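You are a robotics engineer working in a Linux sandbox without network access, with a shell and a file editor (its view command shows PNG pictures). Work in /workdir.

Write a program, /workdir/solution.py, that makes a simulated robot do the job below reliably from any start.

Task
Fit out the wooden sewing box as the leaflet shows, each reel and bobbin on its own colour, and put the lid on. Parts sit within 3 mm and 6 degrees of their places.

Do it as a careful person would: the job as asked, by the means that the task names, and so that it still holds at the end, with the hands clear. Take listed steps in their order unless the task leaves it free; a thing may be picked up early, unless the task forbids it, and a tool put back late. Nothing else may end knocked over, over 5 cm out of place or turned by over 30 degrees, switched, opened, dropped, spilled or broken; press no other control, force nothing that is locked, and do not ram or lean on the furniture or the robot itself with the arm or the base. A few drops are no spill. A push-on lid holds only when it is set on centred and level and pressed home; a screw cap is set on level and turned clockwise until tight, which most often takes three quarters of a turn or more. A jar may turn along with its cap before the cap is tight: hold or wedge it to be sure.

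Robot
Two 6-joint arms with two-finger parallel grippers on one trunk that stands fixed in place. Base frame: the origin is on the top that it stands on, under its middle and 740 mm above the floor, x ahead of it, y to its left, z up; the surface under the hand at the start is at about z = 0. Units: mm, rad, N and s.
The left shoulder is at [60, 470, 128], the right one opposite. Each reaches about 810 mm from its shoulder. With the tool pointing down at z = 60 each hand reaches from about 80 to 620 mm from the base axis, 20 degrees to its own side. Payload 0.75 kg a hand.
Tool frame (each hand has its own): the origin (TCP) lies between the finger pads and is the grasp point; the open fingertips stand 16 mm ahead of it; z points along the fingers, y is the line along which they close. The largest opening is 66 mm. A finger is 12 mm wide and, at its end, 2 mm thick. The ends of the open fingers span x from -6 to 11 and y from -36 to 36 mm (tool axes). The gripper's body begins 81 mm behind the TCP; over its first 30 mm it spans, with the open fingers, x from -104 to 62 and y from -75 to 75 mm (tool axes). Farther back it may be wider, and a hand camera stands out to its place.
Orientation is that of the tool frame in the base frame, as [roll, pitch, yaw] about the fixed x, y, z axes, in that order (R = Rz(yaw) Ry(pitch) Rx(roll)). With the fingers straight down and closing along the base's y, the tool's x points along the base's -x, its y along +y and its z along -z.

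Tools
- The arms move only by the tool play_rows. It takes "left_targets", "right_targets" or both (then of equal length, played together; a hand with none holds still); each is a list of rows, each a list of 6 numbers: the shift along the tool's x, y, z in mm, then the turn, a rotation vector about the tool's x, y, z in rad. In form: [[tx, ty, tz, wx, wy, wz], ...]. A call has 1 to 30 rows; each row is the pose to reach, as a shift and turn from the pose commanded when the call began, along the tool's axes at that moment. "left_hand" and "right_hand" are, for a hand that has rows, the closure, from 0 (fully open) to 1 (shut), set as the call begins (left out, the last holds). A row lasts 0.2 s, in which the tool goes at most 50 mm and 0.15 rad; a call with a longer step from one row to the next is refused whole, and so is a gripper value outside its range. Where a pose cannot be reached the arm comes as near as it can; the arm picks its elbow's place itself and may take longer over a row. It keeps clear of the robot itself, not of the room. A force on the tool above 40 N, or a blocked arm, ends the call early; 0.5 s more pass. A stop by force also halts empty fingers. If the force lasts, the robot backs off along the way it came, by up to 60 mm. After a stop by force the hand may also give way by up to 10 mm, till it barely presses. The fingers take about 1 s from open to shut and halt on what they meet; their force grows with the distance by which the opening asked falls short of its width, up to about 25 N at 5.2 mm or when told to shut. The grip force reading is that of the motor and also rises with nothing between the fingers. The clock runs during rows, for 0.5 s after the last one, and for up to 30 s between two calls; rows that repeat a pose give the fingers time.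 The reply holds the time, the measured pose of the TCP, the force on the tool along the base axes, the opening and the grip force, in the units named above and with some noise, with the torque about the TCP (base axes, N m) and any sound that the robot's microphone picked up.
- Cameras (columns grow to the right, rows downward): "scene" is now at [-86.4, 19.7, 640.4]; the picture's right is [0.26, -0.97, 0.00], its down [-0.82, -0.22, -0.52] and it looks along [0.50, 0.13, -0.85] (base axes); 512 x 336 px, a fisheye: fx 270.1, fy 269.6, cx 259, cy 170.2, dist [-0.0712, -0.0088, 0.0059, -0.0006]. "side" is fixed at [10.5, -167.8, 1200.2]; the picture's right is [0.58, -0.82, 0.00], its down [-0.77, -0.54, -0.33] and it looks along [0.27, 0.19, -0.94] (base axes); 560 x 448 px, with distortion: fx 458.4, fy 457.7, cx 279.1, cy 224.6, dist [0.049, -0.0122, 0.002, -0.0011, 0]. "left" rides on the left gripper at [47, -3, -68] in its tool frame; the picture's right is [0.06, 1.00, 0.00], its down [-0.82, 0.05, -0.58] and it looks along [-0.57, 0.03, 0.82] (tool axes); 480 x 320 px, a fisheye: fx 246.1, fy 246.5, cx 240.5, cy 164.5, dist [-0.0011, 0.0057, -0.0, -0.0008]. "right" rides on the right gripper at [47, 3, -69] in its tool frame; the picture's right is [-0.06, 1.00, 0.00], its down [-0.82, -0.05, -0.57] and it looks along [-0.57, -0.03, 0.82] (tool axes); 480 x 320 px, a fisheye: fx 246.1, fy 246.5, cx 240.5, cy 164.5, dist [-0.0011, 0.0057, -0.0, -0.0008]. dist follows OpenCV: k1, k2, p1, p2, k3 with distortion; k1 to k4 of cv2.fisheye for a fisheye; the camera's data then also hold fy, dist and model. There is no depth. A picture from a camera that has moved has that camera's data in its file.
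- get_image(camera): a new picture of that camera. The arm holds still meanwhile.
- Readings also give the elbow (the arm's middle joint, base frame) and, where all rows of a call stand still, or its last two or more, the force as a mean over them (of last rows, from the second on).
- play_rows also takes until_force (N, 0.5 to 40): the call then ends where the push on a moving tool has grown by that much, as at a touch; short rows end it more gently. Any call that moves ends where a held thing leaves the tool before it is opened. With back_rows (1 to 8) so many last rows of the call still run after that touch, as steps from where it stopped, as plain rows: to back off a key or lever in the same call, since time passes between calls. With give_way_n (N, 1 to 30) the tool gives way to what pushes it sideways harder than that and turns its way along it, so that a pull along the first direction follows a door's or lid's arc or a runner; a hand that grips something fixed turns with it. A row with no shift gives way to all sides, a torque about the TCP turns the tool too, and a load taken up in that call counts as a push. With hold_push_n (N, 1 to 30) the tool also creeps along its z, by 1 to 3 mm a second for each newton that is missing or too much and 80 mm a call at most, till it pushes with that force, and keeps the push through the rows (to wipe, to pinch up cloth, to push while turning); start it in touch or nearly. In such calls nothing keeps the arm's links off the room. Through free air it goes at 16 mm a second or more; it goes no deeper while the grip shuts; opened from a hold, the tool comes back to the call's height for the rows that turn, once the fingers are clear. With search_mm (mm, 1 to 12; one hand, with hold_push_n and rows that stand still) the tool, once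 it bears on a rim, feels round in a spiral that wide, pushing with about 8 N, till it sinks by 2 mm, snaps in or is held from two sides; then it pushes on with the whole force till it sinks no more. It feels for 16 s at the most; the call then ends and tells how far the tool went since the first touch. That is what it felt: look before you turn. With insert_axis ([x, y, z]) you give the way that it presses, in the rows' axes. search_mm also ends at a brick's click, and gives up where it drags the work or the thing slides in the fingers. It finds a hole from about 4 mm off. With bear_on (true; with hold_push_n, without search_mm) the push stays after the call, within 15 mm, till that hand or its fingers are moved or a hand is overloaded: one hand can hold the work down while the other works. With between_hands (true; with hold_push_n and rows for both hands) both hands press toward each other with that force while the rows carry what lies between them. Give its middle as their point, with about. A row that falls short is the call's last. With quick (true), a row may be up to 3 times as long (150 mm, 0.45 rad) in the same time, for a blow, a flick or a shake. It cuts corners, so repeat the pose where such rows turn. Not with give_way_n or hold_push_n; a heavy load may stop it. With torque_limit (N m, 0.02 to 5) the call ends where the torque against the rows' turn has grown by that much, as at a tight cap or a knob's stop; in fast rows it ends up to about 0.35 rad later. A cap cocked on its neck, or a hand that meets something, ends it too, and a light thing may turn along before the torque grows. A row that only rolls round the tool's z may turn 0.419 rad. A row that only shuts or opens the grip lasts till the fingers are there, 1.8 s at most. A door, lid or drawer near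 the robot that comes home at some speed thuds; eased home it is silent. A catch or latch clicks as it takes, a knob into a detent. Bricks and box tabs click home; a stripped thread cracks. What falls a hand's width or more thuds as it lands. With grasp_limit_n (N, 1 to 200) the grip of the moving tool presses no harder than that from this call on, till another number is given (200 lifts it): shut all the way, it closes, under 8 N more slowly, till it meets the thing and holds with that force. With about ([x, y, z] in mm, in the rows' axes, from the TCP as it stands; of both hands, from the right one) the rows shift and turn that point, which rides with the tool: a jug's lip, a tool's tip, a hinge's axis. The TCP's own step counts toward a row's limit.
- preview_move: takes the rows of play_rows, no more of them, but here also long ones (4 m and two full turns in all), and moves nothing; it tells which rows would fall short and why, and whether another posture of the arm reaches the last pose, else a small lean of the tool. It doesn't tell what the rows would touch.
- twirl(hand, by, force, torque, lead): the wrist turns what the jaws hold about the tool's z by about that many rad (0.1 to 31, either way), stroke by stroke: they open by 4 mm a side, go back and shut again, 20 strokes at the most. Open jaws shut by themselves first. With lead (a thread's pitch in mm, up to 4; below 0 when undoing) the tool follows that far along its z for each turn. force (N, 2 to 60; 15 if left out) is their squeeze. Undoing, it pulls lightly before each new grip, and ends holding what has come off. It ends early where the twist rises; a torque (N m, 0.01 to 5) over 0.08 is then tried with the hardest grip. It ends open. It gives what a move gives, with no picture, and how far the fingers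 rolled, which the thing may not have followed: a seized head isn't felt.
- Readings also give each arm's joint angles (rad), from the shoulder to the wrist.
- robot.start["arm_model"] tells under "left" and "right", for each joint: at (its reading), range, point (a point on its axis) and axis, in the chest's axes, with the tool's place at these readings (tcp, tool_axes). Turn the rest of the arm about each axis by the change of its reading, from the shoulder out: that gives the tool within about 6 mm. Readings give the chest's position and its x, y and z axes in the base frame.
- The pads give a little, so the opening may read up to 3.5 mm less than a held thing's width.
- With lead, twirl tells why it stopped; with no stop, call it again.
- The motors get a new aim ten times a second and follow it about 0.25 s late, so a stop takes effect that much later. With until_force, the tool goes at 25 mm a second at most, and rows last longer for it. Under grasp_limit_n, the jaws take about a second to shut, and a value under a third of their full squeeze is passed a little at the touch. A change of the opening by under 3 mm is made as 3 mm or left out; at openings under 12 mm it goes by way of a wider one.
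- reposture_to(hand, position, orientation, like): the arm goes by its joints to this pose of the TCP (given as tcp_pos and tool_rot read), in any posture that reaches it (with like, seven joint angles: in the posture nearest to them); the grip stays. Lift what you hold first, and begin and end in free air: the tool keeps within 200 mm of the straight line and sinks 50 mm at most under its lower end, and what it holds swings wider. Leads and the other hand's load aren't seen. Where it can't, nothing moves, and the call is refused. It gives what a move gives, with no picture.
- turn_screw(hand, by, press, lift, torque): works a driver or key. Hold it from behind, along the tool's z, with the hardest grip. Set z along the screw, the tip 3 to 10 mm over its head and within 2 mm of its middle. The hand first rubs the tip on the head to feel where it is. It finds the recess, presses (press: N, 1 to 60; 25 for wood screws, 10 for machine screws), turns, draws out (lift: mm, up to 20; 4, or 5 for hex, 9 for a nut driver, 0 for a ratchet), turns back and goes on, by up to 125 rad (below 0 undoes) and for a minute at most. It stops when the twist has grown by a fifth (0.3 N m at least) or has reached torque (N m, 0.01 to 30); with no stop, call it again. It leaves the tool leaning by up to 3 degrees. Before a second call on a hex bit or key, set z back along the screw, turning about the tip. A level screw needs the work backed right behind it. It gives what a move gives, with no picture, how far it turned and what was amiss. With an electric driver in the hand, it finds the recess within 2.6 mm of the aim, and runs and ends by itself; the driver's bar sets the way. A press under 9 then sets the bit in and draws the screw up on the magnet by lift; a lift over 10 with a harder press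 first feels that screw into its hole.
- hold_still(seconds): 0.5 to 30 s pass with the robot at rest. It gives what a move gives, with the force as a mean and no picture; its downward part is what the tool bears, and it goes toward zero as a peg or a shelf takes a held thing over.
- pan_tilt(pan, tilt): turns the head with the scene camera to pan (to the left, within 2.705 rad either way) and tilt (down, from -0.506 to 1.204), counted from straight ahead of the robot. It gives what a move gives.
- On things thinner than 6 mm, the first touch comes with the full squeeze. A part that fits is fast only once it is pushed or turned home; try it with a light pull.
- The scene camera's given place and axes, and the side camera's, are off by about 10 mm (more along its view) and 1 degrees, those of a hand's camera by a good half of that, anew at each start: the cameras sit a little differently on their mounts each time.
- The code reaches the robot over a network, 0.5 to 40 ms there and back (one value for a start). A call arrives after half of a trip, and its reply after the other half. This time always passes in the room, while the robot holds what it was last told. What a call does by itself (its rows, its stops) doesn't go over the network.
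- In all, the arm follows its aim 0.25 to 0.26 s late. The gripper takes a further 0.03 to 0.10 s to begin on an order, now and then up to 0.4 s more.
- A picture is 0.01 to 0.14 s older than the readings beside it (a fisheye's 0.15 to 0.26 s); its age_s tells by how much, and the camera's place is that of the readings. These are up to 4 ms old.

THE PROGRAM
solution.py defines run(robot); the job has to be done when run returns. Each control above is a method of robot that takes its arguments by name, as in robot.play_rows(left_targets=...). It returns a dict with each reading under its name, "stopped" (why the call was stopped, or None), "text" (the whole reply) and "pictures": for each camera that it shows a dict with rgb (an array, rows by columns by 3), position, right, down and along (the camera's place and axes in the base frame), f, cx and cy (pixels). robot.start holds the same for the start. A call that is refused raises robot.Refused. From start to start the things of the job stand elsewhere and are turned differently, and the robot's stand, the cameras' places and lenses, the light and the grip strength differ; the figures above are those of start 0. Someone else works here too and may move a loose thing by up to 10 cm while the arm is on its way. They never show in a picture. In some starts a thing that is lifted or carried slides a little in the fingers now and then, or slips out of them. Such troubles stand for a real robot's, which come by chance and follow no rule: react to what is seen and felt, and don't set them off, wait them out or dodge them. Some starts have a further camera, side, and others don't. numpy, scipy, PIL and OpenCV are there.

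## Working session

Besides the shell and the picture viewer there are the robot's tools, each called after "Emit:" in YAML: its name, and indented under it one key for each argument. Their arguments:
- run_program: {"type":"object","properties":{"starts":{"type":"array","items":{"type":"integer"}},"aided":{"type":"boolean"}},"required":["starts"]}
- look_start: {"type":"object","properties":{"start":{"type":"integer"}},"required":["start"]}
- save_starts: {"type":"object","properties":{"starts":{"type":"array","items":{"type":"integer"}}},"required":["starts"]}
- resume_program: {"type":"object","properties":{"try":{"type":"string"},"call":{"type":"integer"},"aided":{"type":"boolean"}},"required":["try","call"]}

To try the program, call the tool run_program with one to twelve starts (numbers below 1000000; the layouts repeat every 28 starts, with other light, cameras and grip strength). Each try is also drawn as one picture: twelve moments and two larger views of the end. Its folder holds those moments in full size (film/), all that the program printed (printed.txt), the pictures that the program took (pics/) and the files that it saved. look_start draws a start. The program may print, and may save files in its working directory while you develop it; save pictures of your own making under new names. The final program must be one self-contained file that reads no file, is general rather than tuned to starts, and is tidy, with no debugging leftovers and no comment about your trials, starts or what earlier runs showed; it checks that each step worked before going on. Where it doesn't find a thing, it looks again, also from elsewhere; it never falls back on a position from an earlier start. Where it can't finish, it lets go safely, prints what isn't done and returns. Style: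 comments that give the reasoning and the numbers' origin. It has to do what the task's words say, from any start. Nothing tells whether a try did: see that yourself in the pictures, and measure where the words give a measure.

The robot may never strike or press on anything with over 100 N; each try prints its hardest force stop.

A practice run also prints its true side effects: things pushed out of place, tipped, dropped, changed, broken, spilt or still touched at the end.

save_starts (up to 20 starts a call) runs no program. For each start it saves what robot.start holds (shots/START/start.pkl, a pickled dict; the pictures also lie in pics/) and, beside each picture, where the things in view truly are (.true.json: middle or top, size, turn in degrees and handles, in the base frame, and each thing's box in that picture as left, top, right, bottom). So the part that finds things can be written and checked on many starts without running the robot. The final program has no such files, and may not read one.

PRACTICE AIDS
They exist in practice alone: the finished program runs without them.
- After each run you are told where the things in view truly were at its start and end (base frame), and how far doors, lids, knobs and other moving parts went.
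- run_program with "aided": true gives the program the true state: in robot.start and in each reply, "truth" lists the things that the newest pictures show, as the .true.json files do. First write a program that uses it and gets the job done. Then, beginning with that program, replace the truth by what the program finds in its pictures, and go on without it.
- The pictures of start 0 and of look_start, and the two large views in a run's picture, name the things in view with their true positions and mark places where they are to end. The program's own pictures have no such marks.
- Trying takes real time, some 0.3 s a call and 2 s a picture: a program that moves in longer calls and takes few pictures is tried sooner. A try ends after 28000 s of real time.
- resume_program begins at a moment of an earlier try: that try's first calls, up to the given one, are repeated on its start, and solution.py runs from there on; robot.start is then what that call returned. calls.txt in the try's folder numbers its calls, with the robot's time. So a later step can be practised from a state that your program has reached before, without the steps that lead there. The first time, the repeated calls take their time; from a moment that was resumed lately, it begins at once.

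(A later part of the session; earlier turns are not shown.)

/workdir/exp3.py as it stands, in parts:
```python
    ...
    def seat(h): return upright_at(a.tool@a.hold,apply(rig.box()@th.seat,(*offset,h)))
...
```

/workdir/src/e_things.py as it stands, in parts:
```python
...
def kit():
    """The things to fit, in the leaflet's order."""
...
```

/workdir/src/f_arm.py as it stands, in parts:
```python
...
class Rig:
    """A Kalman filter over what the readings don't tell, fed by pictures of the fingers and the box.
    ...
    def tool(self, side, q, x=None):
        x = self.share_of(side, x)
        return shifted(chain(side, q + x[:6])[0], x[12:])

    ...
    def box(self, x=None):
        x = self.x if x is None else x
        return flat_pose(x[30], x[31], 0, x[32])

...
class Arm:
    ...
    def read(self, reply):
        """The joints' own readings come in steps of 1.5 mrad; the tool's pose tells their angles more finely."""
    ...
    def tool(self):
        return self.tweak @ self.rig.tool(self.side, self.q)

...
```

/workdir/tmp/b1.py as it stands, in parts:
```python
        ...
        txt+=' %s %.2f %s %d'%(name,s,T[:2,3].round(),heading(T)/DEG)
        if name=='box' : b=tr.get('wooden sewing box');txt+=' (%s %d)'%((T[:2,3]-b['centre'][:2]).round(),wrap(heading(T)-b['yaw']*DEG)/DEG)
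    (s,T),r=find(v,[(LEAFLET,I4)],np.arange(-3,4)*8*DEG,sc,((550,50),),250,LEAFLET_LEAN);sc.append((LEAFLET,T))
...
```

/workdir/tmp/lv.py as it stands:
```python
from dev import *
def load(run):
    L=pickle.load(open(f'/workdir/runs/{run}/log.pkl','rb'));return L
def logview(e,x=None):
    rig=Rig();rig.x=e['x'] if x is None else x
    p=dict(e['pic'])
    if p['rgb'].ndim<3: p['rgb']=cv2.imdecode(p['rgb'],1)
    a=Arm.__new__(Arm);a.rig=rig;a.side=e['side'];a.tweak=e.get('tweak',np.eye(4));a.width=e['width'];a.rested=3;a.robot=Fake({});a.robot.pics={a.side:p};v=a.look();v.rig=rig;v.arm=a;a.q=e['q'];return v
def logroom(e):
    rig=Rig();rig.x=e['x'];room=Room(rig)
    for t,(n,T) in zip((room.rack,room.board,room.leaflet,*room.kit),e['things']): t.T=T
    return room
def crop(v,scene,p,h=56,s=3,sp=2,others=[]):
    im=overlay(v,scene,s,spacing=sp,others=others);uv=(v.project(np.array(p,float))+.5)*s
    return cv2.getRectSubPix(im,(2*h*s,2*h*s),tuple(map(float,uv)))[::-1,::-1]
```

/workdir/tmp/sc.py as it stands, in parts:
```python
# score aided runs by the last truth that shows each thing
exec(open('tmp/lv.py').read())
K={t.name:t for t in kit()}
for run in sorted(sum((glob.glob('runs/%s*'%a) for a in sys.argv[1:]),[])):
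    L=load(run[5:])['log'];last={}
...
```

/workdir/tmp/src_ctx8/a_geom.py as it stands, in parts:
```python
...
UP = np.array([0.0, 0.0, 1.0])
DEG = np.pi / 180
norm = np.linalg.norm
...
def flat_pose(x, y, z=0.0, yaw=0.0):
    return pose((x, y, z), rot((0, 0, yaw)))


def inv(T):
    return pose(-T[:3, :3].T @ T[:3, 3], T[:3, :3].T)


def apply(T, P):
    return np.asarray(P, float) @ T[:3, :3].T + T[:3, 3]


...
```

```bash
cd /workdir; grep -B5 -A3 "TROUBLE" runs/030_start85/notes.txt | cut -c1-120 | head -24; echo; sed -n '/== red bobbin/,/== tape/p' runs/030_start95/notes.txt | grep -v "large\|check\|load" | cut -c1-110 | sed -n '1,18p;32,42p'; sed -n '/== red bobbin/,/== tape/p' runs/030_start95/notes.txt | grep "==\|load" | cut -c1-110| sed -n '1,10p'; echo;  sed -n '/== yellow bobbin/,/== green bob/p' runs/030_start92/notes.txt | grep -v "large\|check" | cut -c1-110 | head -17
```

```text
 40 grasp [-0.4 -1.  -1.7] 2.80
 41 load 60 0.47 0.55 [ 0.2  0.3  0.  -0.2 -0.2  0.3] w 2.80
 41 stands [(183, (0.91)), (183, (0.92))]
 42 load 52 0.48 0.55 [ 0.  -0.1  0.   0.1 -0.  -0.2] w 2.80
 43 refit short divider 42 0.81 [ 8.  -8.3 -0.8]
 43 TROUBLE the other hand can't take the short divider
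 44 load 46 0.70 0.70 [-0.  -0.2 -0.   0.1 -0.  -0.2] w 2.80
 45 load 54 0.48 0.53 [-0.  -0.1 -0.   0.1 -0.  -0.1] w 2.80
 46 refit short divider 82 0.11 [  1.  -11.   -0.7]
 46 TROUBLE the other hand can't take the short divider
 47 load 40 0.70 0.70 [-0.  -0.2 -0.   0.1 -0.  -0.3] w 2.80
 48 load 52 0.44 0.53 [ 0.  -0.2  0.   0.1 -0.  -0.3] w 2.80
 49 refit short divider 58 0.83 [0.2 5.  0.4]

125 == red bobbin left seat 8.50 [352.1 268.1  14.4] 0.02
126 refit red bobbin 95 0.95 [-1.3 -0.8 -1.3]
127 refit red bobbin 118 0.64 [ 0.7 -1.3 -0.1]
127 grasp [-1.1  0.3  0. ] 19.10
128 spin 4.88 [4.6]
129 arrive [(443, (0.95))]
130 off [-0.  -1.4 21. ] [-0.1 -0.   0.1] [-0.4  0.2  2.6]
130 off [-1.5  0.5 13.3] [0.2 1.  0.2] [-0.9  2.6 12.5]
131 off [-1.1 -0.9 21.7] [-0.4  0.4  0.4] [ 0.4 -2.   2.7]
131 off [-2.9 -0.3 13.3] [0.1 1.1 0.4] [ 3.  -8.2 14.8]
132 off [-1.3 -0.7 22.3] [-0.4  0.4  0.2] [ 0.3 -1.1  3.1]
132 off [-0.5  0.4 13.5] [0.3 0.7 0. ] [ 2.8 -0.5 18.2]
133 off [-0.5 -0.6 20.4] [-0.1  0.1 -0.1] [ 1.  -1.1  2.7]
133 off [-3.2  0.1 13.3] [0.2 0.8 0.2] [-1.1  2.6 11.9]
134 off [-0.4 -1.2 23.3] [-0.3 -0.   0. ] [ 0.9 -1.3  4.2]
134 off [-1.8  0.4 13.3] [0.2 1.1 0.2] [ 1.9 -3.7 13.1]
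135 off [-0.5 -0.2 21.3] [-0.4  0.4  0.2] [ 1.9 -1.6  2.2]
135 off [-1.5  0.1 13.3] [ 0.3  0.8 -0.2] [ 4.1 -2.9 16. ]
143 off [-1.7 -0.7 23.4] [-0.2  0.4  0.1] [ 0.8 -1.   2.8]
143 off [-1.8  0.3 13.4] [0.2 1.2 0.1] [ 1.9 -1.6 13.2]
143 TROUBLE the red bobbin would not go in
144 spin 5.01 [4.8]
145 arrive [(436, (0.95))]
146 off [-1.5 -1.2 22.5] [0.2 0.  0.1] [ 0.8 -1.5  1.7]
146 off [-1.8  0.1 13.2] [0.4 0.9 0.2] [ 4.2 -5.3 17.8]
147 off [-0.5 -2.  21.7] [-0.5  0.2  0.2] [ 0.2 -0.6  3.5]
147 off [-3.  -0.1 13. ] [0.4 0.8 0.1] [ 0.2 -1.5 12.9]
148 off [-1.  -1.4 22.5] [-0.4  0.4  0.3] [-2.8  5.3  0.5]
148 off [-1.   0.7 13.1] [0.5 0.7 0.3] [ 2.3 -1.2 16.7]
125 == red bobbin left seat 8.50 [352.1 268.1  14.4] 0.02
128 load 78 0.49 0.49 [-0.  -0.   0.3  0.   0.6 -0. ] w 19.10
129 load 73 0.48 0.46 [-0.3 -0.   0.2 -0.   0.2  0. ] w 19.10
130 load 73 0.40 0.41 [-0.   0.  -0.1 -0.  -0.   0. ] w 19.10
131 load 72 0.40 0.42 [-0.   0.1 -0.1  0.  -0.1 -0. ] w 19.40
132 load 71 0.39 0.41 [-0.   0.1 -0.1  0.  -0.1 -0. ] w 19.40
133 load 70 0.36 0.39 [-0.   0.1 -0.1 -0.  -0.   0. ] w 19.40
134 load 71 0.41 0.41 [-0.1  0.1 -0.2  0.  -0.1 -0. ] w 19.40
135 load 69 0.38 0.39 [-0.1  0.1 -0.2  0.  -0.1 -0. ] w 19.40
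136 load 71 0.44 0.44 [-0.4  0.   0.1  0.   0.1 -0. ] w 19.40

110 == yellow bobbin left seat 6.63 [352.5 325.4  14.8] 0.03
111 refit yellow bobbin 104 0.80 [ 1.5 -2.2 -2. ]
112 refit yellow bobbin 115 0.63 [ 1.1 -0.1  0.1]
112 grasp [-0.2  0.6 -1.1] 19.70
113 load 70 0.57 0.56 [ 0.3 -0.3  0.  -0.1  0.2  0. ] w 19.70
113 spin 6.09 [6.1]
114 load 66 0.42 0.67 [-1.9  0.   2.6  0.3 -0.6 -0. ] w 19.70
114 arrive [(551, (0.88))]
115 load 66 0.32 0.35 [ 0.2 -0.   0.   0.  -0.  -0. ] w 19.70
115 off [-1.   0.  22.1] [0.1 0.2 0.2] [ 1.6 -1.8  2.8]
115 off [-0.9  3.7 11.7] [1.3 0.3 0.5] [ 2.7 -6.8 16.2]
116 load 65 0.40 0.37 [ 0.1 -0.   0.   0.  -0.  -0. ] w 19.70
116 off [-1.1  0.4 24.5] [ 0.2  0.3 -0. ] [ 0.6 -1.8  2.8]
116 off [-0.8  1.8 11.8] [ 1.1  0.3 -0.1] [ 0.5 -0.7 11.6]
117 load 66 0.35 0.35 [ 0.2 -0.   0.   0.  -0.  -0. ] w 19.70
117 off [-0.7  0.7 24.1] [0.2 0.3 0.2] [ 0.2 -0.8  3.4]
117 off [-0.8  2.6 11.9] [1.1 0.3 0.3] [ 0.  -1.1 11.8]
```

```bash
cd /workdir; cat > tmp/t1.py <<'EOF'
# error of the believed place of the held part against the truth, in tool axes, at pictures near the seat
exec(open('tmp/lv.py').read())
import collections
K={t.name:t for t in kit()};R=collections.defaultdict(list)
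for run in sorted(sum((glob.glob('runs/%s*'%a) for a in sys.argv[1:]),[])):
    L=load(run[5:])['log'];E=collections.defaultdict(list)
    for e,n in zip(L,L[1:]):
        if not e['held'] or not K[e['held']].shape.round or n['held']!=e['held']: continue
        tr={t['name'].replace(' cotton','').replace(' plastic','').replace('round ','').replace('silver ',''):t for t in e['truth'] or []}
        if e['held'] not in tr or 'wooden sewing box' not in tr: continue
        th=K[e['held']];b=tr['wooden sewing box'];B=flat_pose(*b['centre'][:2],0,b['yaw']*DEG)
        rig=Rig();rig.x=n['x'];tool=n['tweak']@rig.tool(e['side'],e['q']);mine=apply(inv(rig.box())@tool@n['hold'],UP*th.shape.height/2)
        true=apply(inv(B),np.array(tr[e['held']]['centre'],float))
        if norm(true[:2]-th.seat[:2,3])>8: continue
        E[e['held']].append((inv(rig.box())@tool)[:3,:3].T@(mine-true))
    for k,v in E.items():
        m=np.mean(v,0);R[k.split()[-1]].append(m)
        if len(v)>3: print(run[5:],k,len(v),m.round(1),np.std(v,0).round(1))
for k,v in R.items(): print(k,len(v),'mean',np.mean(v,0),'sd',np.std(v,0))
EOF
./py tmp/t1.py 029 030
```

```text
029_start60 yellow reel 10 [-2.4 -0.6 -0.3] [1.  0.4 0.9]
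029_start66 blue bobbin 5 [ 1.2 -0.3 -2. ] [1.3 0.4 1.5]
029_start76 green bobbin 5 [-0.5 -1.   2.2] [0.2 0.1 0.3]
030_start61 blue reel 6 [-0.8 -1.4 -0.3] [0.4 0.3 0.4]
030_start92 yellow bobbin 17 [-3.  -0.7  4.4] [0.6 0.3 0.9]
030_start95 red bobbin 34 [-1.9 -0.1  3. ] [0.3 0.4 0.4]
reel 89 mean [ 0.13 -0.22 -0.74] sd [0.83 0.72 0.54]
bobbin 92 mean [-0.69 -0.18  1.05] sd [0.75 0.62 0.86]
measure 22 mean [ 0.48  0.02 -1.78] sd [0.62 0.69 0.42]
case 23 mean [ 0.61 -0.09 -1.01] sd [1.02 0.72 0.72]
thimble 23 mean [ 0.34 -0.14 -0.95] sd [1.01 0.64 1.25]
pincushion 23 mean [ 0.76  0.16 -1.83] sd [0.9  0.93 0.97]
```

```bash
cd /workdir; wc -l src/*.py; cat src/a_geom.py src/e_things.py src/f_arm.py
```

```text
   142 src/a_geom.py
   171 src/b_shape.py
   149 src/c_fit.py
    60 src/d_chain.py
   199 src/e_things.py
   270 src/f_arm.py
    41 src/g_box.py
   152 src/g_match.py
   110 src/h_room.py
   193 src/i_plan.py
   234 src/j_worker.py
   412 src/k_find.py
   414 src/l_job.py
  2547 total
import copy
import itertools

import cv2
import numpy as np
from scipy.optimize import least_squares
from scipy.spatial.transform import Rotation

# ----------------------------------------------------------------------------------------------
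# Poses (4 x 4 matrices, mm and rad) and cameras
# ----------------------------------------------------------------------------------------------
UP = np.array([0.0, 0.0, 1.0])
DEG = np.pi / 180
norm = np.linalg.norm


def unit(v):
    return v / np.maximum(norm(v, axis=-1, keepdims=True), 1e-12)


def wrap(angle, period=2 * np.pi):
    return (angle + period / 2) % period - period / 2


def rot(w):
    return cv2.Rodrigues(np.array(w, float))[0]


def rotvec(R):
    return Rotation.from_matrix(R[:3, :3]).as_rotvec()


def pose(p=(0, 0, 0), R=None):
    T = np.eye(4)
    T[:3, 3] = p
    if R is not None:
        T[:3, :3] = R
    return T


def flat_pose(x, y, z=0.0, yaw=0.0):
    return pose((x, y, z), rot((0, 0, yaw)))


def inv(T):
    return pose(-T[:3, :3].T @ T[:3, 3], T[:3, :3].T)


def apply(T, P):
    return np.asarray(P, float) @ T[:3, :3].T + T[:3, 3]


def step(T, d):
    """T shifted by d[:3] and turned by d[3:] about its own origin, along the outer axes."""
    return pose(T[:3, 3] + d[:3], rot(d[3:]) @ T[:3, :3])


def gap(A, B):
    """The d for which step(B, d) is A."""
    return np.r_[A[:3, 3] - B[:3, 3], rotvec(A[:3, :3] @ B[:3, :3].T)]


def shifted(T, v):
    return pose(T[:3, 3] + v, T[:3, :3])


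def raised(T, dz):
    return shifted(T, UP * dz)


def heading(T):
    return np.arctan2(T[1, 0], T[0, 0])


def lean(T):
    return np.arccos(np.clip(T[2, 2], -1, 1))


def skew(v):
    return np.array([[0, -v[2], v[1]], [v[2], 0, -v[0]], [-v[1], v[0], 0]])


class View:
    """One picture of a fisheye camera, with the best knowledge T of where the camera was."""

    def __init__(self, picture):
        self.rgb = np.asarray(picture["rgb"])
        self.h, self.w = self.rgb.shape[:2]
        self.focal = np.array([picture["f"], picture["fy"]], float)
        self.f = self.focal[0]
        self.centre = np.array([picture["cx"], picture["cy"]], float)
        self.dist = np.array(picture["dist"], float)
        u, _, vt = np.linalg.svd(np.stack([picture[k] for k in ("right", "down", "along")], 1))
        self.T = pose(picture["position"], u @ vt)
        self.box_seen, self.sharp, self.from_the_side = None, None, False
        self.smooth = cv2.GaussianBlur(self.rgb.astype(np.float32), (0, 0), 0.6)
        # The lens's image circle ends about 1.1 rad off the axis.
        rows, cols = np.mgrid[:self.h, :self.w]
        self.free = np.hypot(cols - self.centre[0], rows - self.centre[1]) < 1.07 * self.bend(1.07) * self.f

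    def bend(self, angle):
        a2, k = angle * angle, self.dist
        return 1 + a2 * (k[0] + a2 * (k[1] + a2 * (k[2] + a2 * k[3])))

    def pixels(self, Q):
        """Pixels of points given in the camera's own axes."""
        r = np.maximum(np.hypot(Q[..., 0], Q[..., 1]), 1e-9)
        angle = np.minimum(np.arctan2(r, Q[..., 2]), 1.5)
        return Q[..., :2] * (angle * self.bend(angle) / r)[..., None] * self.focal + self.centre

    def project(self, P):
        return self.pixels(apply(inv(self.T), P))

    def rays(self, uv):
        """Unit rays of pixels, in the camera's own axes."""
        xy = (np.asarray(uv, float) - self.centre) / self.focal
        r = np.maximum(norm(xy, axis=-1), 1e-9)
        angle = r
        for _ in range(6):
            angle = r / self.bend(angle)
        return np.concatenate([xy * (np.sin(angle) / r)[..., None], np.cos(angle)[..., None]], -1)

    def on_level(self, uv, z):
        """Where the rays of pixels meet the level z."""
        d = self.rays(uv) @ self.T[:3, :3].T
        return self.T[:3, 3] + d * ((z - self.T[2, 3]) / np.minimum(d[..., 2:], -1e-3))

    def sees(self, uv, margin=2):
        """Which pixels lie in the picture and are not hidden by the robot."""
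        col, row = np.round(uv[..., 0]).astype(int), np.round(uv[..., 1]).astype(int)
        inside = (col >= margin) & (col < self.w - margin) & (row >= margin) & (row < self.h - margin)
        return inside & self.free[np.clip(row, 0, self.h - 1), np.clip(col, 0, self.w - 1)]

    def sample(self, uv, image=None):
        """Values of the picture at pixels (an array of at most 32000 x 32000 x 2)."""
        image = self.smooth if image is None else image
        uv = uv.astype(np.float32)
        if uv.ndim == 2:
            return self.sample(uv[None], image)[0]
        return cv2.remap(image, uv[..., 0], uv[..., 1], cv2.INTER_LINEAR, borderMode=cv2.BORDER_REPLICATE)


# ----------------------------------------------------------------------------------------------
# The kit. Sizes in mm, as measured in hand-camera pictures; z = 0 is each thing's underside.
# ----------------------------------------------------------------------------------------------
COLOURS = {"yellow": (200, 160, 45), "green": (72, 114, 65), "blue": (66, 80, 122), "red": (160, 55, 47)}
# Places in the box, as the leaflet shows them: x along it, y toward the side with the reels.
FLOOR, BLOCK_TOP, POST_TOP, LINER_TOP, RIM = 10.3, 38.0, 29.7, 62.1, 67.7
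REEL_PEGS = {"yellow": (-68, 44), "green": (68, 44), "blue": (108, 44), "red": (-108, 44)}
BOBBIN_PINS = {"yellow": (19, 63), "green": (-19, 25), "blue": (19, 25), "red": (-19, 63)}
TAPE_RING, CUSHION_RING, NEEDLE_SOCKET, THIMBLE_POST = (88, -44), (-88, -44), (20, -44), (-20, -44)


def box_shape():
    s, slot = Shape(), 2.15
    s.block((-135, 135), (-91, 91), (2.7, FLOOR), FELT, edges=False).solid((-135, 135), (-91, 91), (0, FLOOR))
    for k in (-1, 1):
        s.block((-140, 140), sorted((k * 90.7, k * 96)), (2.7, RIM), WOOD, 0.5)
        s.block(sorted((k * 134.7, k * 140)), (-90.7, 90.7), (2.7, RIM), WOOD, 0.5)
        for x in ((-134.7, -44 - slot), (-44 + slot, 44 - slot), (44 + slot, 134.7)):
            s.block(x, sorted((k * 86, k * 90.7)), (FLOOR, LINER_TOP), WOOD, 0.5)
        for y in ((-86, -slot), (slot, 86)):
            s.block(sorted((k * 130, k * 134.7)), y, (FLOOR, LINER_TOP), WOOD, 0.5)
        # The slots for the dividers lie in shadow.
        for x in (-44, 44):
            s.block((x - slot, x + slot), sorted((k * 86.1, k * 90.7)), (FLOOR, 59), DIM, 0.5, False)
        s.block(sorted((k * 130.1, k * 134.7)), (-slot, slot), (FLOOR, 59), DIM, 0.5, False)
        for x, y, top in ((130, 86, LINER_TOP), (135, 91, RIM)):
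            s.solid((-140, 140), (k * y, k * 96), (0, top)).solid((k * x, k * 140), (-96, 96), (0, top))
    s.block((-38, 38), (6, 82), (FLOOR, BLOCK_TOP), WOOD, 0.45).solid((-38, 38), (6, 82), (0, BLOCK_TOP))
    for colour, (x, y) in REEL_PEGS.items():
        s.turned(x, y, [(17.1, FLOOR + 0.2), (5.3, FLOOR + 0.2)], COLOURS[colour])
        s.turned(x, y, [(2.8, FLOOR), (2.8, 42.3), (1.6, 43.8), (0, 43.8)], WOOD).post(x, y, (0, 44), 3)
    for colour, (x, y) in BOBBIN_PINS.items():
        s.turned(x, y, [(13.7, BLOCK_TOP + 0.2), (4.3, BLOCK_TOP + 0.2)], COLOURS[colour])
        s.turned(x, y, [(2.3, BLOCK_TOP), (2.3, 50.8), (1.3, 51.8), (0, 51.8)], BRASS).post(x, y, (0, 52), 3)
    for place, inner, outer, top in ((TAPE_RING, 25.35, 29.1, 18.4), (CUSHION_RING, 25.35, 29.1, 18.4),
                                     (NEEDLE_SOCKET, 10.25, 13.45, 30.3)):
        s.turned(*place, [(outer, FLOOR), (outer, top), (inner, top), (inner, FLOOR)], WOOD, 0.45)
        s.post(*place, (0, top), outer)
    s.turned(*THIMBLE_POST, [(11.9, FLOOR), (11.9, POST_TOP), (5, POST_TOP), (5, 46.8), (0, 46.8)], WOOD, 0.5)
    return s.post(*THIMBLE_POST, (0, POST_TOP), 12).post(*THIMBLE_POST, (0, 47), 5)


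def rack_shape():
    s, colour = Shape(), (185, 150, 100)
    s.block((-75, 75), (-48, 48), (0, 8), colour, 0.55).solid((-75, 75), (-48, 48), (0, 8))
    for x in (-55, 55):
        for y in ((-48, -34.4), (-29.6, -2.4), (2.4, 29.6), (34.4, 48)):
            s.block((x - 8, x + 8), y, (8, 26), colour, 0.55)
        s.solid((x - 8, x + 8), (-48, 48), (0, 26))
    return s


def board_shape():
    """The board that the bobbins come on, with its row of pins, row of pegs, post and ring."""
    s, colour = Shape(), (215, 182, 126)
    s.block((-104, 104), (-123, 123), (0, 8), colour, 0.55).solid((-104, 104), (-123, 123), (0, 8))
    for x, y, r, top in [(x, y, 2, top) for x, top in ((8, 24), (71, 22)) for y in (-90, -30, 30, 90)] + [(-61, 27, 3.5, 22)]:
        s.turned(x, y, [(r, 8), (r, top), (0, top)], WOOD, 0.45).post(x, y, (0, top), r + 0.5)
    return s.turned(-62, -22, [(12.7, 8), (12.7, 24), (10.2, 24), (10.2, 8)], WOOD, 0.4).post(-62, -22, (0, 24), 13)


def leaflet_shape():
    """The card, drawn lying flat, with its pictures; LEAFLET_LEAN stands it up, facing along -x."""
    s, dark, pale = Shape(), (115, 85, 50), (165, 135, 105)
    s.block((-208, 208), (4, 305), (-2, 0), PAPER).solid((-208, 208), (0, 305), (-40, 0))
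    for u, v, colour in (((-168, -96), (197, 247), dark), ((-33, 37), (197, 247), pale), ((99, 169), (197, 247), pale),
                         ((-168, -96), (109, 159), pale), ((-64, 69), (102, 163), pale), ((99, 169), (109, 159), pale),
                         ((-168, -98), (21, 72), pale), ((-42, 48), (25, 87), dark), ((86, 186), (16, 84), dark),
                         ((-196, 107), (279, 297), (140, 128, 112))):
        s.block(u, v, (0, 0.01), colour)
    return s


class Part(Shape):
    """A shape that gets picked up and fitted.

    width: between the pads. holds: places (x, z) on it for the pads, the best first.
    Heights above its seat: at gate it can catch on the box, under free it is past that, at drop it is let go.
    clear: a score above which a picture surely shows it."""

    def __init__(self, width, height, colour, holds, gate, free, drop, half_length=0.0):
        super().__init__()
        self.width, self.height, self.holds, self.half_length = width, height, holds, half_length
        self.colour, self.gate, self.free, self.clear = colour, gate, free, 0.75
        self.round, self.flat, self.flips, self.topples = not half_length, width < 10, False, 90 * DEG
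        # The poses, in its seat's axes, in which it may be let go. A wide part leaves the fingers
        # little room: if need be it is let go higher, or leaning.
        self.leaves = [pose(UP * drop)] + [pose(UP * (drop + 4), rot(np.array(w) * 5 * DEG)) for w in (
            (0, 0, 0), (1, 1, 0), (1, -1, 0), (-1, 1, 0), (-1, -1, 0)) if width > 40]
        if self.round:
            self.post(0, 0, (0, height), width / 2)

    def outline(self, profile, colour, shade=0.6):
        return self.turned(0, 0, profile, colour, shade)


def reel_shape(colour):
    s = Part(28, 44, colour, [(0, 35), (0, 27)], gate=33.5, free=29, drop=3)
    s.flips = True
    for z, k in ((0, 1), (44, -1)):
        s.outline([(3.25, z), (4.4, z)], WOOD).outline([(4.4, z), (11.3, z)], colour)
        s.outline([(11.3, z), (13.9, z + k * 0.5), (13.9, z + k * 3.05), (12.95, z + k * 3.05)], WOOD, 0.7)
    return s.outline([(3.25, 0), (3.25, 44)], DIM).outline([(12.95, 3.05), (12.95, 40.95)], colour, 0.5)


def bobbin_shape(colour):
    s = Part(20.4, 12, colour, [(0, 10)], gate=13.8, free=9.5, drop=3)
    s.flips = True
    s.outline([(2.9, 12), (10.15, 12), (10.15, 11), (9.65, 11), (9.65, 1), (10.15, 1)], colour, 0.6)
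    return s.outline([(10.15, 1), (10.15, 0), (2.9, 0)], colour, 0.4).outline([(2.9, 0), (2.9, 12)], DIM)


def tape_shape():
    s = Part(48.5, 21, (215, 125, 136), [(0, 18.5)], gate=8.1, free=14, drop=5.5)
    s.outline([(0, 0), (22, 0), (24.25, 1.7), (24.25, 17.1), (20.8, 20.5), (7.7, 20.5)], s.colour, 0.7)
    return s.outline([(7.7, 20.5), (7.7, 21), (0, 21)], (215, 205, 185))


def needle_case_shape():
    s = Part(17.5, 50.5, (95, 68, 45), [(0, 40), (0, 31)], gate=20, free=15, drop=3)
    s.dull = True
    s.outline([(0, 0), (7.3, 0), (8.6, 1.5), (8.6, 31), (8.75, 31)], s.colour, 0.7)
    s.outline([(8.75, 31), (8.75, 34)], BRASS, 0.8)
    return s.outline([(8.75, 34), (8.75, 45.8), (7.3, 49), (0, 50.5)], s.colour, 0.7)


def thimble_shape():
    s = Part(18, 22, (195, 185, 168), [(0, 14)], gate=17, free=12, drop=2)
    s.shiny, s.topples, s.clear = True, 96 * DEG, 0.62
    s.outline([(8.3, 0), (9.6, 0), (9.5, 2), (6.5, 20.8), (0, 22)], s.colour, 0.58)
    return s.outline([(8.3, 0), (5.5, 20), (0, 20)], (50, 46, 42))


def pincushion_shape():
    s = Part(48.6, 34.5, (145, 47, 44), [(0, 19.5), (0, 24)], gate=8.1, free=14, drop=5)
    s.outline([(0, 0), (12, 0), (17.5, 2.5), (21, 5.5), (23, 9), (24.3, 14), (24.3, 18), (23.6, 22), (22, 27),
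               (19.5, 30), (16.5, 32), (12, 33.7), (7.1, 34.5)], s.colour, 0.8)
    return s.outline([(7.1, 34.5), (0, 34.5)], (65, 90, 58))


def divider_shape(half_length, notches, notched_above):
    holds = [(x, 36.5) for x in (0, -20, 20, -35, 35, -55, 55, -66, 66) if not notched_above or abs(abs(x) - 44) > 15]
    colour = (185, 150, 100)
    s = Part(4, 44, colour, holds, gate=51.8, free=50.3, drop=0, half_length=half_length)
    whole, cut = ((0, 22), (22, 44)) if notched_above else ((22, 44), (0, 22))
    s.block((-half_length, half_length), (-2, 2), whole, colour, 0.55)
    ends = [-half_length, *[x + k * 2.3 for x in notches for k in (-1, 1)], half_length]
    for x in zip(ends[::2], ends[1::2]):
        s.block(x, (-2, 2), cut, colour, 0.55)
    return s.solid((-half_length, half_length), (-2, 2), (0, 44))


def lid_shape():
    colour = (200, 150, 90)
    s = Part(28, 36, colour, [(0, 26)], gate=5.6, free=4.1, drop=0, half_length=134)
    for k in (-1, 1):
        s.block((-134, 134), sorted((k * 69.9, k * 89.8)), (0, 7), colour, 0.5)
        s.block(sorted((k * 114, k * 134)), (-69.9, 69.9), (0, 7), colour, 0.5)
    s.block((-11, 11), (-69.9, 69.9), (0, 7), colour, 0.5).solid((-134, 134), (-90, 90), (0, 7)).post(0, 0, (0, 37), 14)
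    return s.outline([(7, 7), (7, 13.2), (12.4, 19), (14.1, 24), (13.9, 29), (11.2, 34.2), (0, 36)], (75, 45, 28), 0.8)


BOX, RACK, BOARD, LEAFLET, LID = box_shape(), rack_shape(), board_shape(), leaflet_shape(), lid_shape()
LONG_DIVIDER, SHORT_DIVIDER = divider_shape(133.8, (-44, 44), True), divider_shape(89.8, (0,), False)
LEAFLET_LEAN = pose(R=rot((0, 0, -np.pi / 2)) @ rot((60 * DEG, 0, 0)))


class Thing:
    """A shape in the room at the pose T (None while unknown), perhaps with a seat in the box.

    score: how well a hand camera's picture last bore that pose out. last: where it was before it went missing."""

    def __init__(self, name, shape, seat=None):
        self.name, self.shape, self.seat = name, shape, seat
        self.T, self.score, self.last, self.not_at = None, 0.0, None, []
< truncated lines 333-335 >
...def lose(self):
        self.last = self.last if self.T is None else self.T
        self.T, self.seated, self.score = None, False, 0.0

    @property
    def middle(self):
        return apply(self.T, (0, 0, self.shape.height / 2))


def kit():
    """The things to fit, in the leaflet's order."""
    things = [Thing("long divider", LONG_DIVIDER, flat_pose(0, 0, FLOOR))]
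    things += [Thing("short divider", SHORT_DIVIDER, flat_pose(x, 0, FLOOR, np.pi / 2)) for x in (-44, 44)]
    things += [Thing(c + " reel", reel_shape(COLOURS[c]), flat_pose(*p, FLOOR)) for c, p in REEL_PEGS.items()]
    things += [Thing(c + " bobbin", bobbin_shape(COLOURS[c]), flat_pose(*p, BLOCK_TOP)) for c, p in BOBBIN_PINS.items()]
    return things + [Thing("tape measure", tape_shape(), flat_pose(*TAPE_RING, FLOOR)),
                     Thing("needle case", needle_case_shape(), flat_pose(*NEEDLE_SOCKET, FLOOR)),
                     Thing("thimble", thimble_shape(), flat_pose(*THIMBLE_POST, POST_TOP)),
                     Thing("pincushion", pincushion_shape(), flat_pose(*CUSHION_RING, FLOOR)),
                     Thing("lid", LID, flat_pose(0, 0, LINER_TOP))]


# ----------------------------------------------------------------------------------------------
# Calibration: where the hands truly are
# ----------------------------------------------------------------------------------------------
class Rig:
    """A Kalman filter over what the readings don't tell, fed by pictures of the fingers and the box.

    For each arm: six joint offsets, the error of the camera's mount, a shift of the base; then the
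    box's x, y and heading. The first spreads are those that the task gives for these errors."""
    FIRST = {"left": 0, "right": 15}

    def __init__(self):
        arm = [0.015] * 3 + [0.035] * 3 + [4.0] * 3 + [0.008] * 3 + [1.5] * 3
        self.x, self.P = np.zeros(33), np.diag(np.square(arm + arm + [1.0, 1.0, 1.0]))

    def share_of(self, side, x=None):
        return (self.x if x is None else x)[self.FIRST[side]:][:15]

    def tool(self, side, q, x=None):
        x = self.share_of(side, x)
        return shifted(chain(side, q + x[:6])[0], x[12:])

    def joints(self, side, T):
        """The readings at which the tool is truly at T (one pose or many)."""
        x, T = self.share_of(side), T.copy()
        T[..., :3, 3] -= x[12:]
        return joints_for(side, T) - x[:6]

    def mount(self, side, x=None):
        x = self.share_of(side, x)
        return CAMERA[side] @ pose(x[6:9], rot(x[9:12]))

    def camera(self, side, q, x=None):
        return self.tool(side, q, x) @ self.mount(side, x)

    def box(self, x=None):
        x = self.x if x is None else x
        return flat_pose(x[30], x[31], 0, x[32])

    def put_box(self, T, spread):
        self.x[30:], self.P[30:], self.P[:, 30:] = (*T[:2, 3], heading(T)), 0, 0
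        self.loosen_box(spread)

    def loosen_box(self, spread):
        """The box may have slid by this many mm, at its middle or at its ends."""
        self.P[30:, 30:] += np.diag(np.square([spread, spread, spread / 140]))

    def slope(self, misfit, x):
        base = misfit(x)
        return base, np.stack([(misfit(x + d) - base) / 1e-5 for d in np.eye(33) * 1e-5], 1)

    def surprise(self, misfit, noise):
        r, J = self.slope(misfit, self.x)
        return r @ np.linalg.solve(J @ self.P @ J.T + noise, r)

    def learn(self, misfit, noise):
        """Take in that misfit(x) is zero within the covariance noise."""
        x = self.x
        for _ in range(2):
            r, J = self.slope(misfit, x)
            gain = self.P @ J.T @ np.linalg.inv(J @ self.P @ J.T + noise)
            x = self.x - gain @ (r + J @ (self.x - x))
        keep = np.eye(33) - gain @ J
        self.x, self.P = x, keep @ self.P @ keep.T + gain @ noise @ gain.T


# ----------------------------------------------------------------------------------------------
# One arm
# ----------------------------------------------------------------------------------------------
FULL_OPENING = 66.0
# A finger's corners in the tool's axes, y counted outward from its pad: the blade, then the knuckle.
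BLADE = np.array([(8.5, 0, 16.5), (-1.7, 0, 16.5), (8.5, 2, 16.5), (-1.7, 2, 16.5),
                  (-26, 6.8, -50), (19, 5.5, -36), (19, 25.5, -36), (-24, 28, -45)])
KNUCKLE = np.array([(x, y, z) for x, z in ((17, -31), (23, -38), (25, -48), (19, -70), (-26, -70), (-26, -50))
                    for y in (6, 30)])


class Trouble(Exception):
    """A step did not go as planned."""


class Arm:
    def __init__(self, robot, rig, side):
        self.robot, self.rig, self.side = robot, rig, side
        self.tweak, self.mate, self.plan = np.eye(4), None, None
        # What the hand holds, and that thing's pose in the tool's axes: now, and as first measured.
        self.held, self.hold, self.first_hold = None, np.eye(4), np.eye(4)
        self.read(robot.start)
        self.aim = self.q.copy()
        self.way, self.rested, self.synced = np.zeros(6), 3, False

    def read(self, reply):
        """The joints' own readings come in steps of 1.5 mrad; the tool's pose tells their angles more finely."""
        side = self.side
        coarse = np.array(reply[side + "_joint angles"])[JOINTS] * SENSE[side]
        R = Rotation.from_euler("xyz", reply[side + "_tool_rot"]).as_matrix()
        fine = joints_for(side, pose(reply[side + "_tcp_pos"], R))
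        self.q = fine if norm(fine - coarse) < 0.03 else coarse
        self.width, self.force = reply[side + "_grip_width"], np.array(reply[side + "_force"])

    @property
    def tool(self):
        return self.tweak @ self.rig.tool(self.side, self.q)

    def joints(self, T):
        return self.rig.joints(self.side, inv(self.tweak) @ T)

    def lag(self, q, way):
        """How far the joints stay off their aim after moving forward (way 1) or back (way -1)."""
        # In mrad, from the readings. The shoulder's sag and friction grow as the elbow swings out.
        out = ELBOW_OUT * np.cos(q[1]) + UPPER_ARM * np.sin(q[1])
        middle = np.array([0.5, 14 + 0.05 * out, 6.5, 0, 0.5, 0.5])
        half = np.array([2.4, 15.5 + 0.019 * out, 7.3, 2.6, 4.2, 2.6])
        return (middle - half * way) / 1000

    def sync(self):
        """Give the arm an aim outright: rows count from the last aim, which a stop leaves unknown.

        If the robot refuses, where the arm stands is taken for its aim till after the next move."""
        self.aim = self.q - self.lag(self.q, 0)
        T = chain(self.side, self.aim)[0]
        try:
            self.read(self.robot.reposture_to(
                hand=self.side, position=T[:3, 3].tolist(),
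                orientation=Rotation.from_matrix(T[:3, :3]).as_euler("xyz").tolist(),
                like=np.insert(self.aim * SENSE[self.side], 2, 0).tolist()))
            self.synced = True
        except self.robot.Refused:
            self.synced = False

    def play(self, aims, **options):
        """Aim the joints at each of these angles in turn, a row each."""
        # Twenty rows of 0.14 rad keep a call's turn under the half turn that a rotation vector can tell.
        for i in range(0, len(aims), 20):
            part, back = aims[i:i + 20], inv(chain(self.side, self.aim)[0])
            rows = [gap(back @ chain(self.side, q)[0], np.eye(4)).tolist() for q in part]
            try:
                reply = self.robot.play_rows(**{self.side + "_targets": rows}, **options)
            except self.robot.Refused as refusal:
                raise Trouble(str(refusal))
            self.read(reply)
            self.mate.read(reply)
            # A picture is up to 0.26 s old and the arm 0.25 s late: three still rows make up for that.
            same = [np.array_equal(q, part[-1]) for q in [self.aim, *part]]
            self.aim, self.rested = part[-1], sum(same) - 1 + (self.rested if all(same) else 0)
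            if reply["stopped"] or "out of reach" in reply["text"]:
                self.sync()
                self.mate.sync()
                raise Trouble(reply["stopped"] or "the arm was held back")
        if not self.synced:
            self.sync()

    def follow(self, path, speed, rest=0, bias=0.0, **options):
        """Go through closely spaced joint angles, at most speed mm a row, leading each joint by its lag."""
        path = np.array(path)
        if not np.isfinite(path).all():
            raise Trouble("the pose is out of reach")
        poses = [chain(self.side, q)[0] for q in path]
        steps = np.array([gap(b, a) for a, b in zip(poses, poses[1:])])
        cost = np.r_[0, np.cumsum(np.maximum(norm(steps[:, :3], axis=1) / speed, norm(steps[:, 3:], axis=1) / 0.12))]
        at = np.linspace(0, cost[-1], int(cost[-1]) + 2)
        path = np.stack([np.interp(at, cost, path[:, j]) for j in range(6)], 1)
        aims = [self.aim]
        for before, q in zip(path, path[1:]):
            moves = np.abs(q - before) > 3e-4
            self.way = np.where(moves, np.sign(q - before), self.way)
            aim = q - self.lag(q, self.way) - bias
            d = gap(chain(self.side, aim)[0], chain(self.side, aims[-1])[0])
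            n = int(max(norm(d[:3]) / 46, norm(d[3:]) / 0.14)) + 1
            aims += list(np.linspace(aims[-1], aim, n + 1)[1:])
        self.play(aims[1:] + aims[-1:] * rest, **options)

    def line(self, T, speed=30, rest=0, **options):
        """Go straight to T. What the joints now lag by more than expected, they are taken to keep."""
        here = self.tool
        d = gap(T, here)
        n = int(max(norm(d[:3]) / 10, norm(d[3:]) / 0.05)) + 2
        path = self.joints(np.array([step(here, d * k) for k in np.linspace(0, 1, n)]))
        bias = np.clip(self.q - self.aim - self.lag(self.q, self.way), -0.004, 0.004)
        self.follow(path, speed, rest, bias / 2, **options)

    def come_down(self, T):
        """Go to T by way of 7 mm above it: that takes up the joints' friction as creeping down will need it."""
        self.line(raised(T, 7), 20)
        self.line(T, 8, 3)

    def creep(self, frame, goal, stride=1.0, sway=0.0):
        """Lower a frame that rides with the tool onto goal, steering by the readings after each stride.

        With sway it circles that many mm off its line, to find an opening that it bears on.
        Returns False if it is held up by 6 mm, which comes to a push of some 10 N."""
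        top = (self.tool @ frame)[2, 3] - goal[2, 3]
        wanted, count = raised(goal, top), int(max(top, 0) / stride) + 1
        for k in range(1, count + 1):
            here, before = self.tool @ frame, wanted
            miss = gap(before, here)
            if miss[2] < -6:
                return False
            wanted = shifted(goal, (sway * np.cos(0.9 * k), sway * np.sin(0.9 * k), top * (1 - k / count)))
            # Each new aim comes with a random error of 0.4 mm, so only part of a miss is made up for.
            d = self.joints(wanted @ inv(frame)) - self.joints(before @ inv(frame)) + np.linalg.solve(
                jacobian(self.side, self.q, here[:3, 3]), miss * (0.4, 0.4, 0.2, 0.2, 0.2, 0.4))
            if not np.isfinite(d).all():
                raise Trouble("the pose is out of reach")
            # A joint that turns back has to take up its friction first; those that bear weight keep going one way.
            way = np.where(np.abs(d) > 3e-4, np.sign(d), self.way)
            d += (0.45, 0, 0, 0.45, 0, 0.45) * (self.lag(self.q, self.way) - self.lag(self.q, way))
            self.way = way
            self.play([self.aim + np.clip(d, -0.04, 0.04)])
        return True

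    def reaches(self, T, straight=True):
        """Whether the robot lets the tool go straight to T, or get there at all: it keeps the arm off its own parts."""
        row = gap(inv(chain(self.side, self.aim)[0]) @ chain(self.side, self.joints(T))[0], np.eye(4))
        if not np.isfinite(row).all():
            return False
        text = self.robot.preview_move(**{self.side + "_targets": [row.tolist()]})["text"]
        return ("short by" if straight else "no clear posture") not in text

    def opened(self, width):
        """The argument that sets the fingers' opening in a move."""
        return {self.side + "_hand": float(np.clip(1 - width / FULL_OPENING, 0, 1))}

    def grip(self, width):
        self.play([self.aim], **self.opened(width))

    def holds(self, part):
        """Whether the opening suits the part: it reads up to 3.5 mm less than what is held."""
        return max(part.width - 5, 1.2) < self.width < part.width + 2

    def fingers(self, points):
        """Points given for one finger, on both, in the tool's axes."""
        return [(points + (0, self.width / 2, 0)) * (1, k, 1) for k in (-1, 1)]

    def look(self):
        """A picture from the hand's camera, with the fingers masked out."""
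        if self.rested < 3:
            self.play([self.aim] * (3 - self.rested))
        view = View(self.robot.get_image(camera=self.side)["pictures"][self.side])
        view.q = joints_for(self.side, view.T @ inv(CAMERA[self.side]))
        view.side, view.T = self.side, self.tweak @ self.rig.camera(self.side, view.q)
        hidden = np.zeros((view.h, view.w), np.uint8)
        for corners in self.fingers(BLADE) + self.fingers(KNUCKLE):
            P = (corners[:, None, None] + np.linspace(0, 1, 5)[:, None] * (corners - corners[:, None])[:, :, None])
            uv = view.pixels(apply(inv(self.rig.mount(self.side)), P.reshape(-1, 3)))
            cv2.fillConvexPoly(hidden, cv2.convexHull(np.round(uv).astype(np.int32)), 1)
        view.lens, view.free = view.free, view.free & (cv2.dilate(hidden, np.ones((3, 3))) == 0)
        return view

    def learn_mount(self, view):
        """Find the camera's place on the hand from the two long edges of each finger's outline."""
        P, D, change = [], [], []
        for a, b, inward in (((-1.9, 0.05, 16), (-12.85, 3.1, -14), -1), ((8.4, 2.1, 16), (14.3, 15.5, -14), 1)):
            ends = self.fingers(np.array([a, b], float))
            for k, (a, b) in zip((-1, 1), ends):
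                P.append(a + np.outer(np.linspace(0.05, 0.9, 25), b - a))
                D.append(np.tile(unit(b - a), (25, 1)))
                change.append(np.tile(k * inward * (tone(TABLE) - tone(BLACK)), (25, 1)))
        own = copy.copy(view)
        own.T, own.free = self.rig.mount(self.side), view.lens
        edges = Edges(own, np.vstack(P), np.vstack(D), np.vstack(change))
        begins = [edges.slid(pose(own.T[:3, 2] * depth), 27) for depth in (-8, 0, 8)]
        fit = max((Fit(lambda T: [edges], np.eye(4), information(5, 0.008), (10, 6, 4, 2), T) for T in begins),
                  key=lambda f: f.share)
        if fit.share > 0.8:
            seen = inv(own.T) @ fit.T
            self.rig.learn(lambda x: gap(self.rig.mount(self.side, x) @ seen, np.eye(4)),
                           np.linalg.inv(fit.info + information(50, 0.1)) + np.linalg.inv(information(0.3, 0.001)))
        return fit
```

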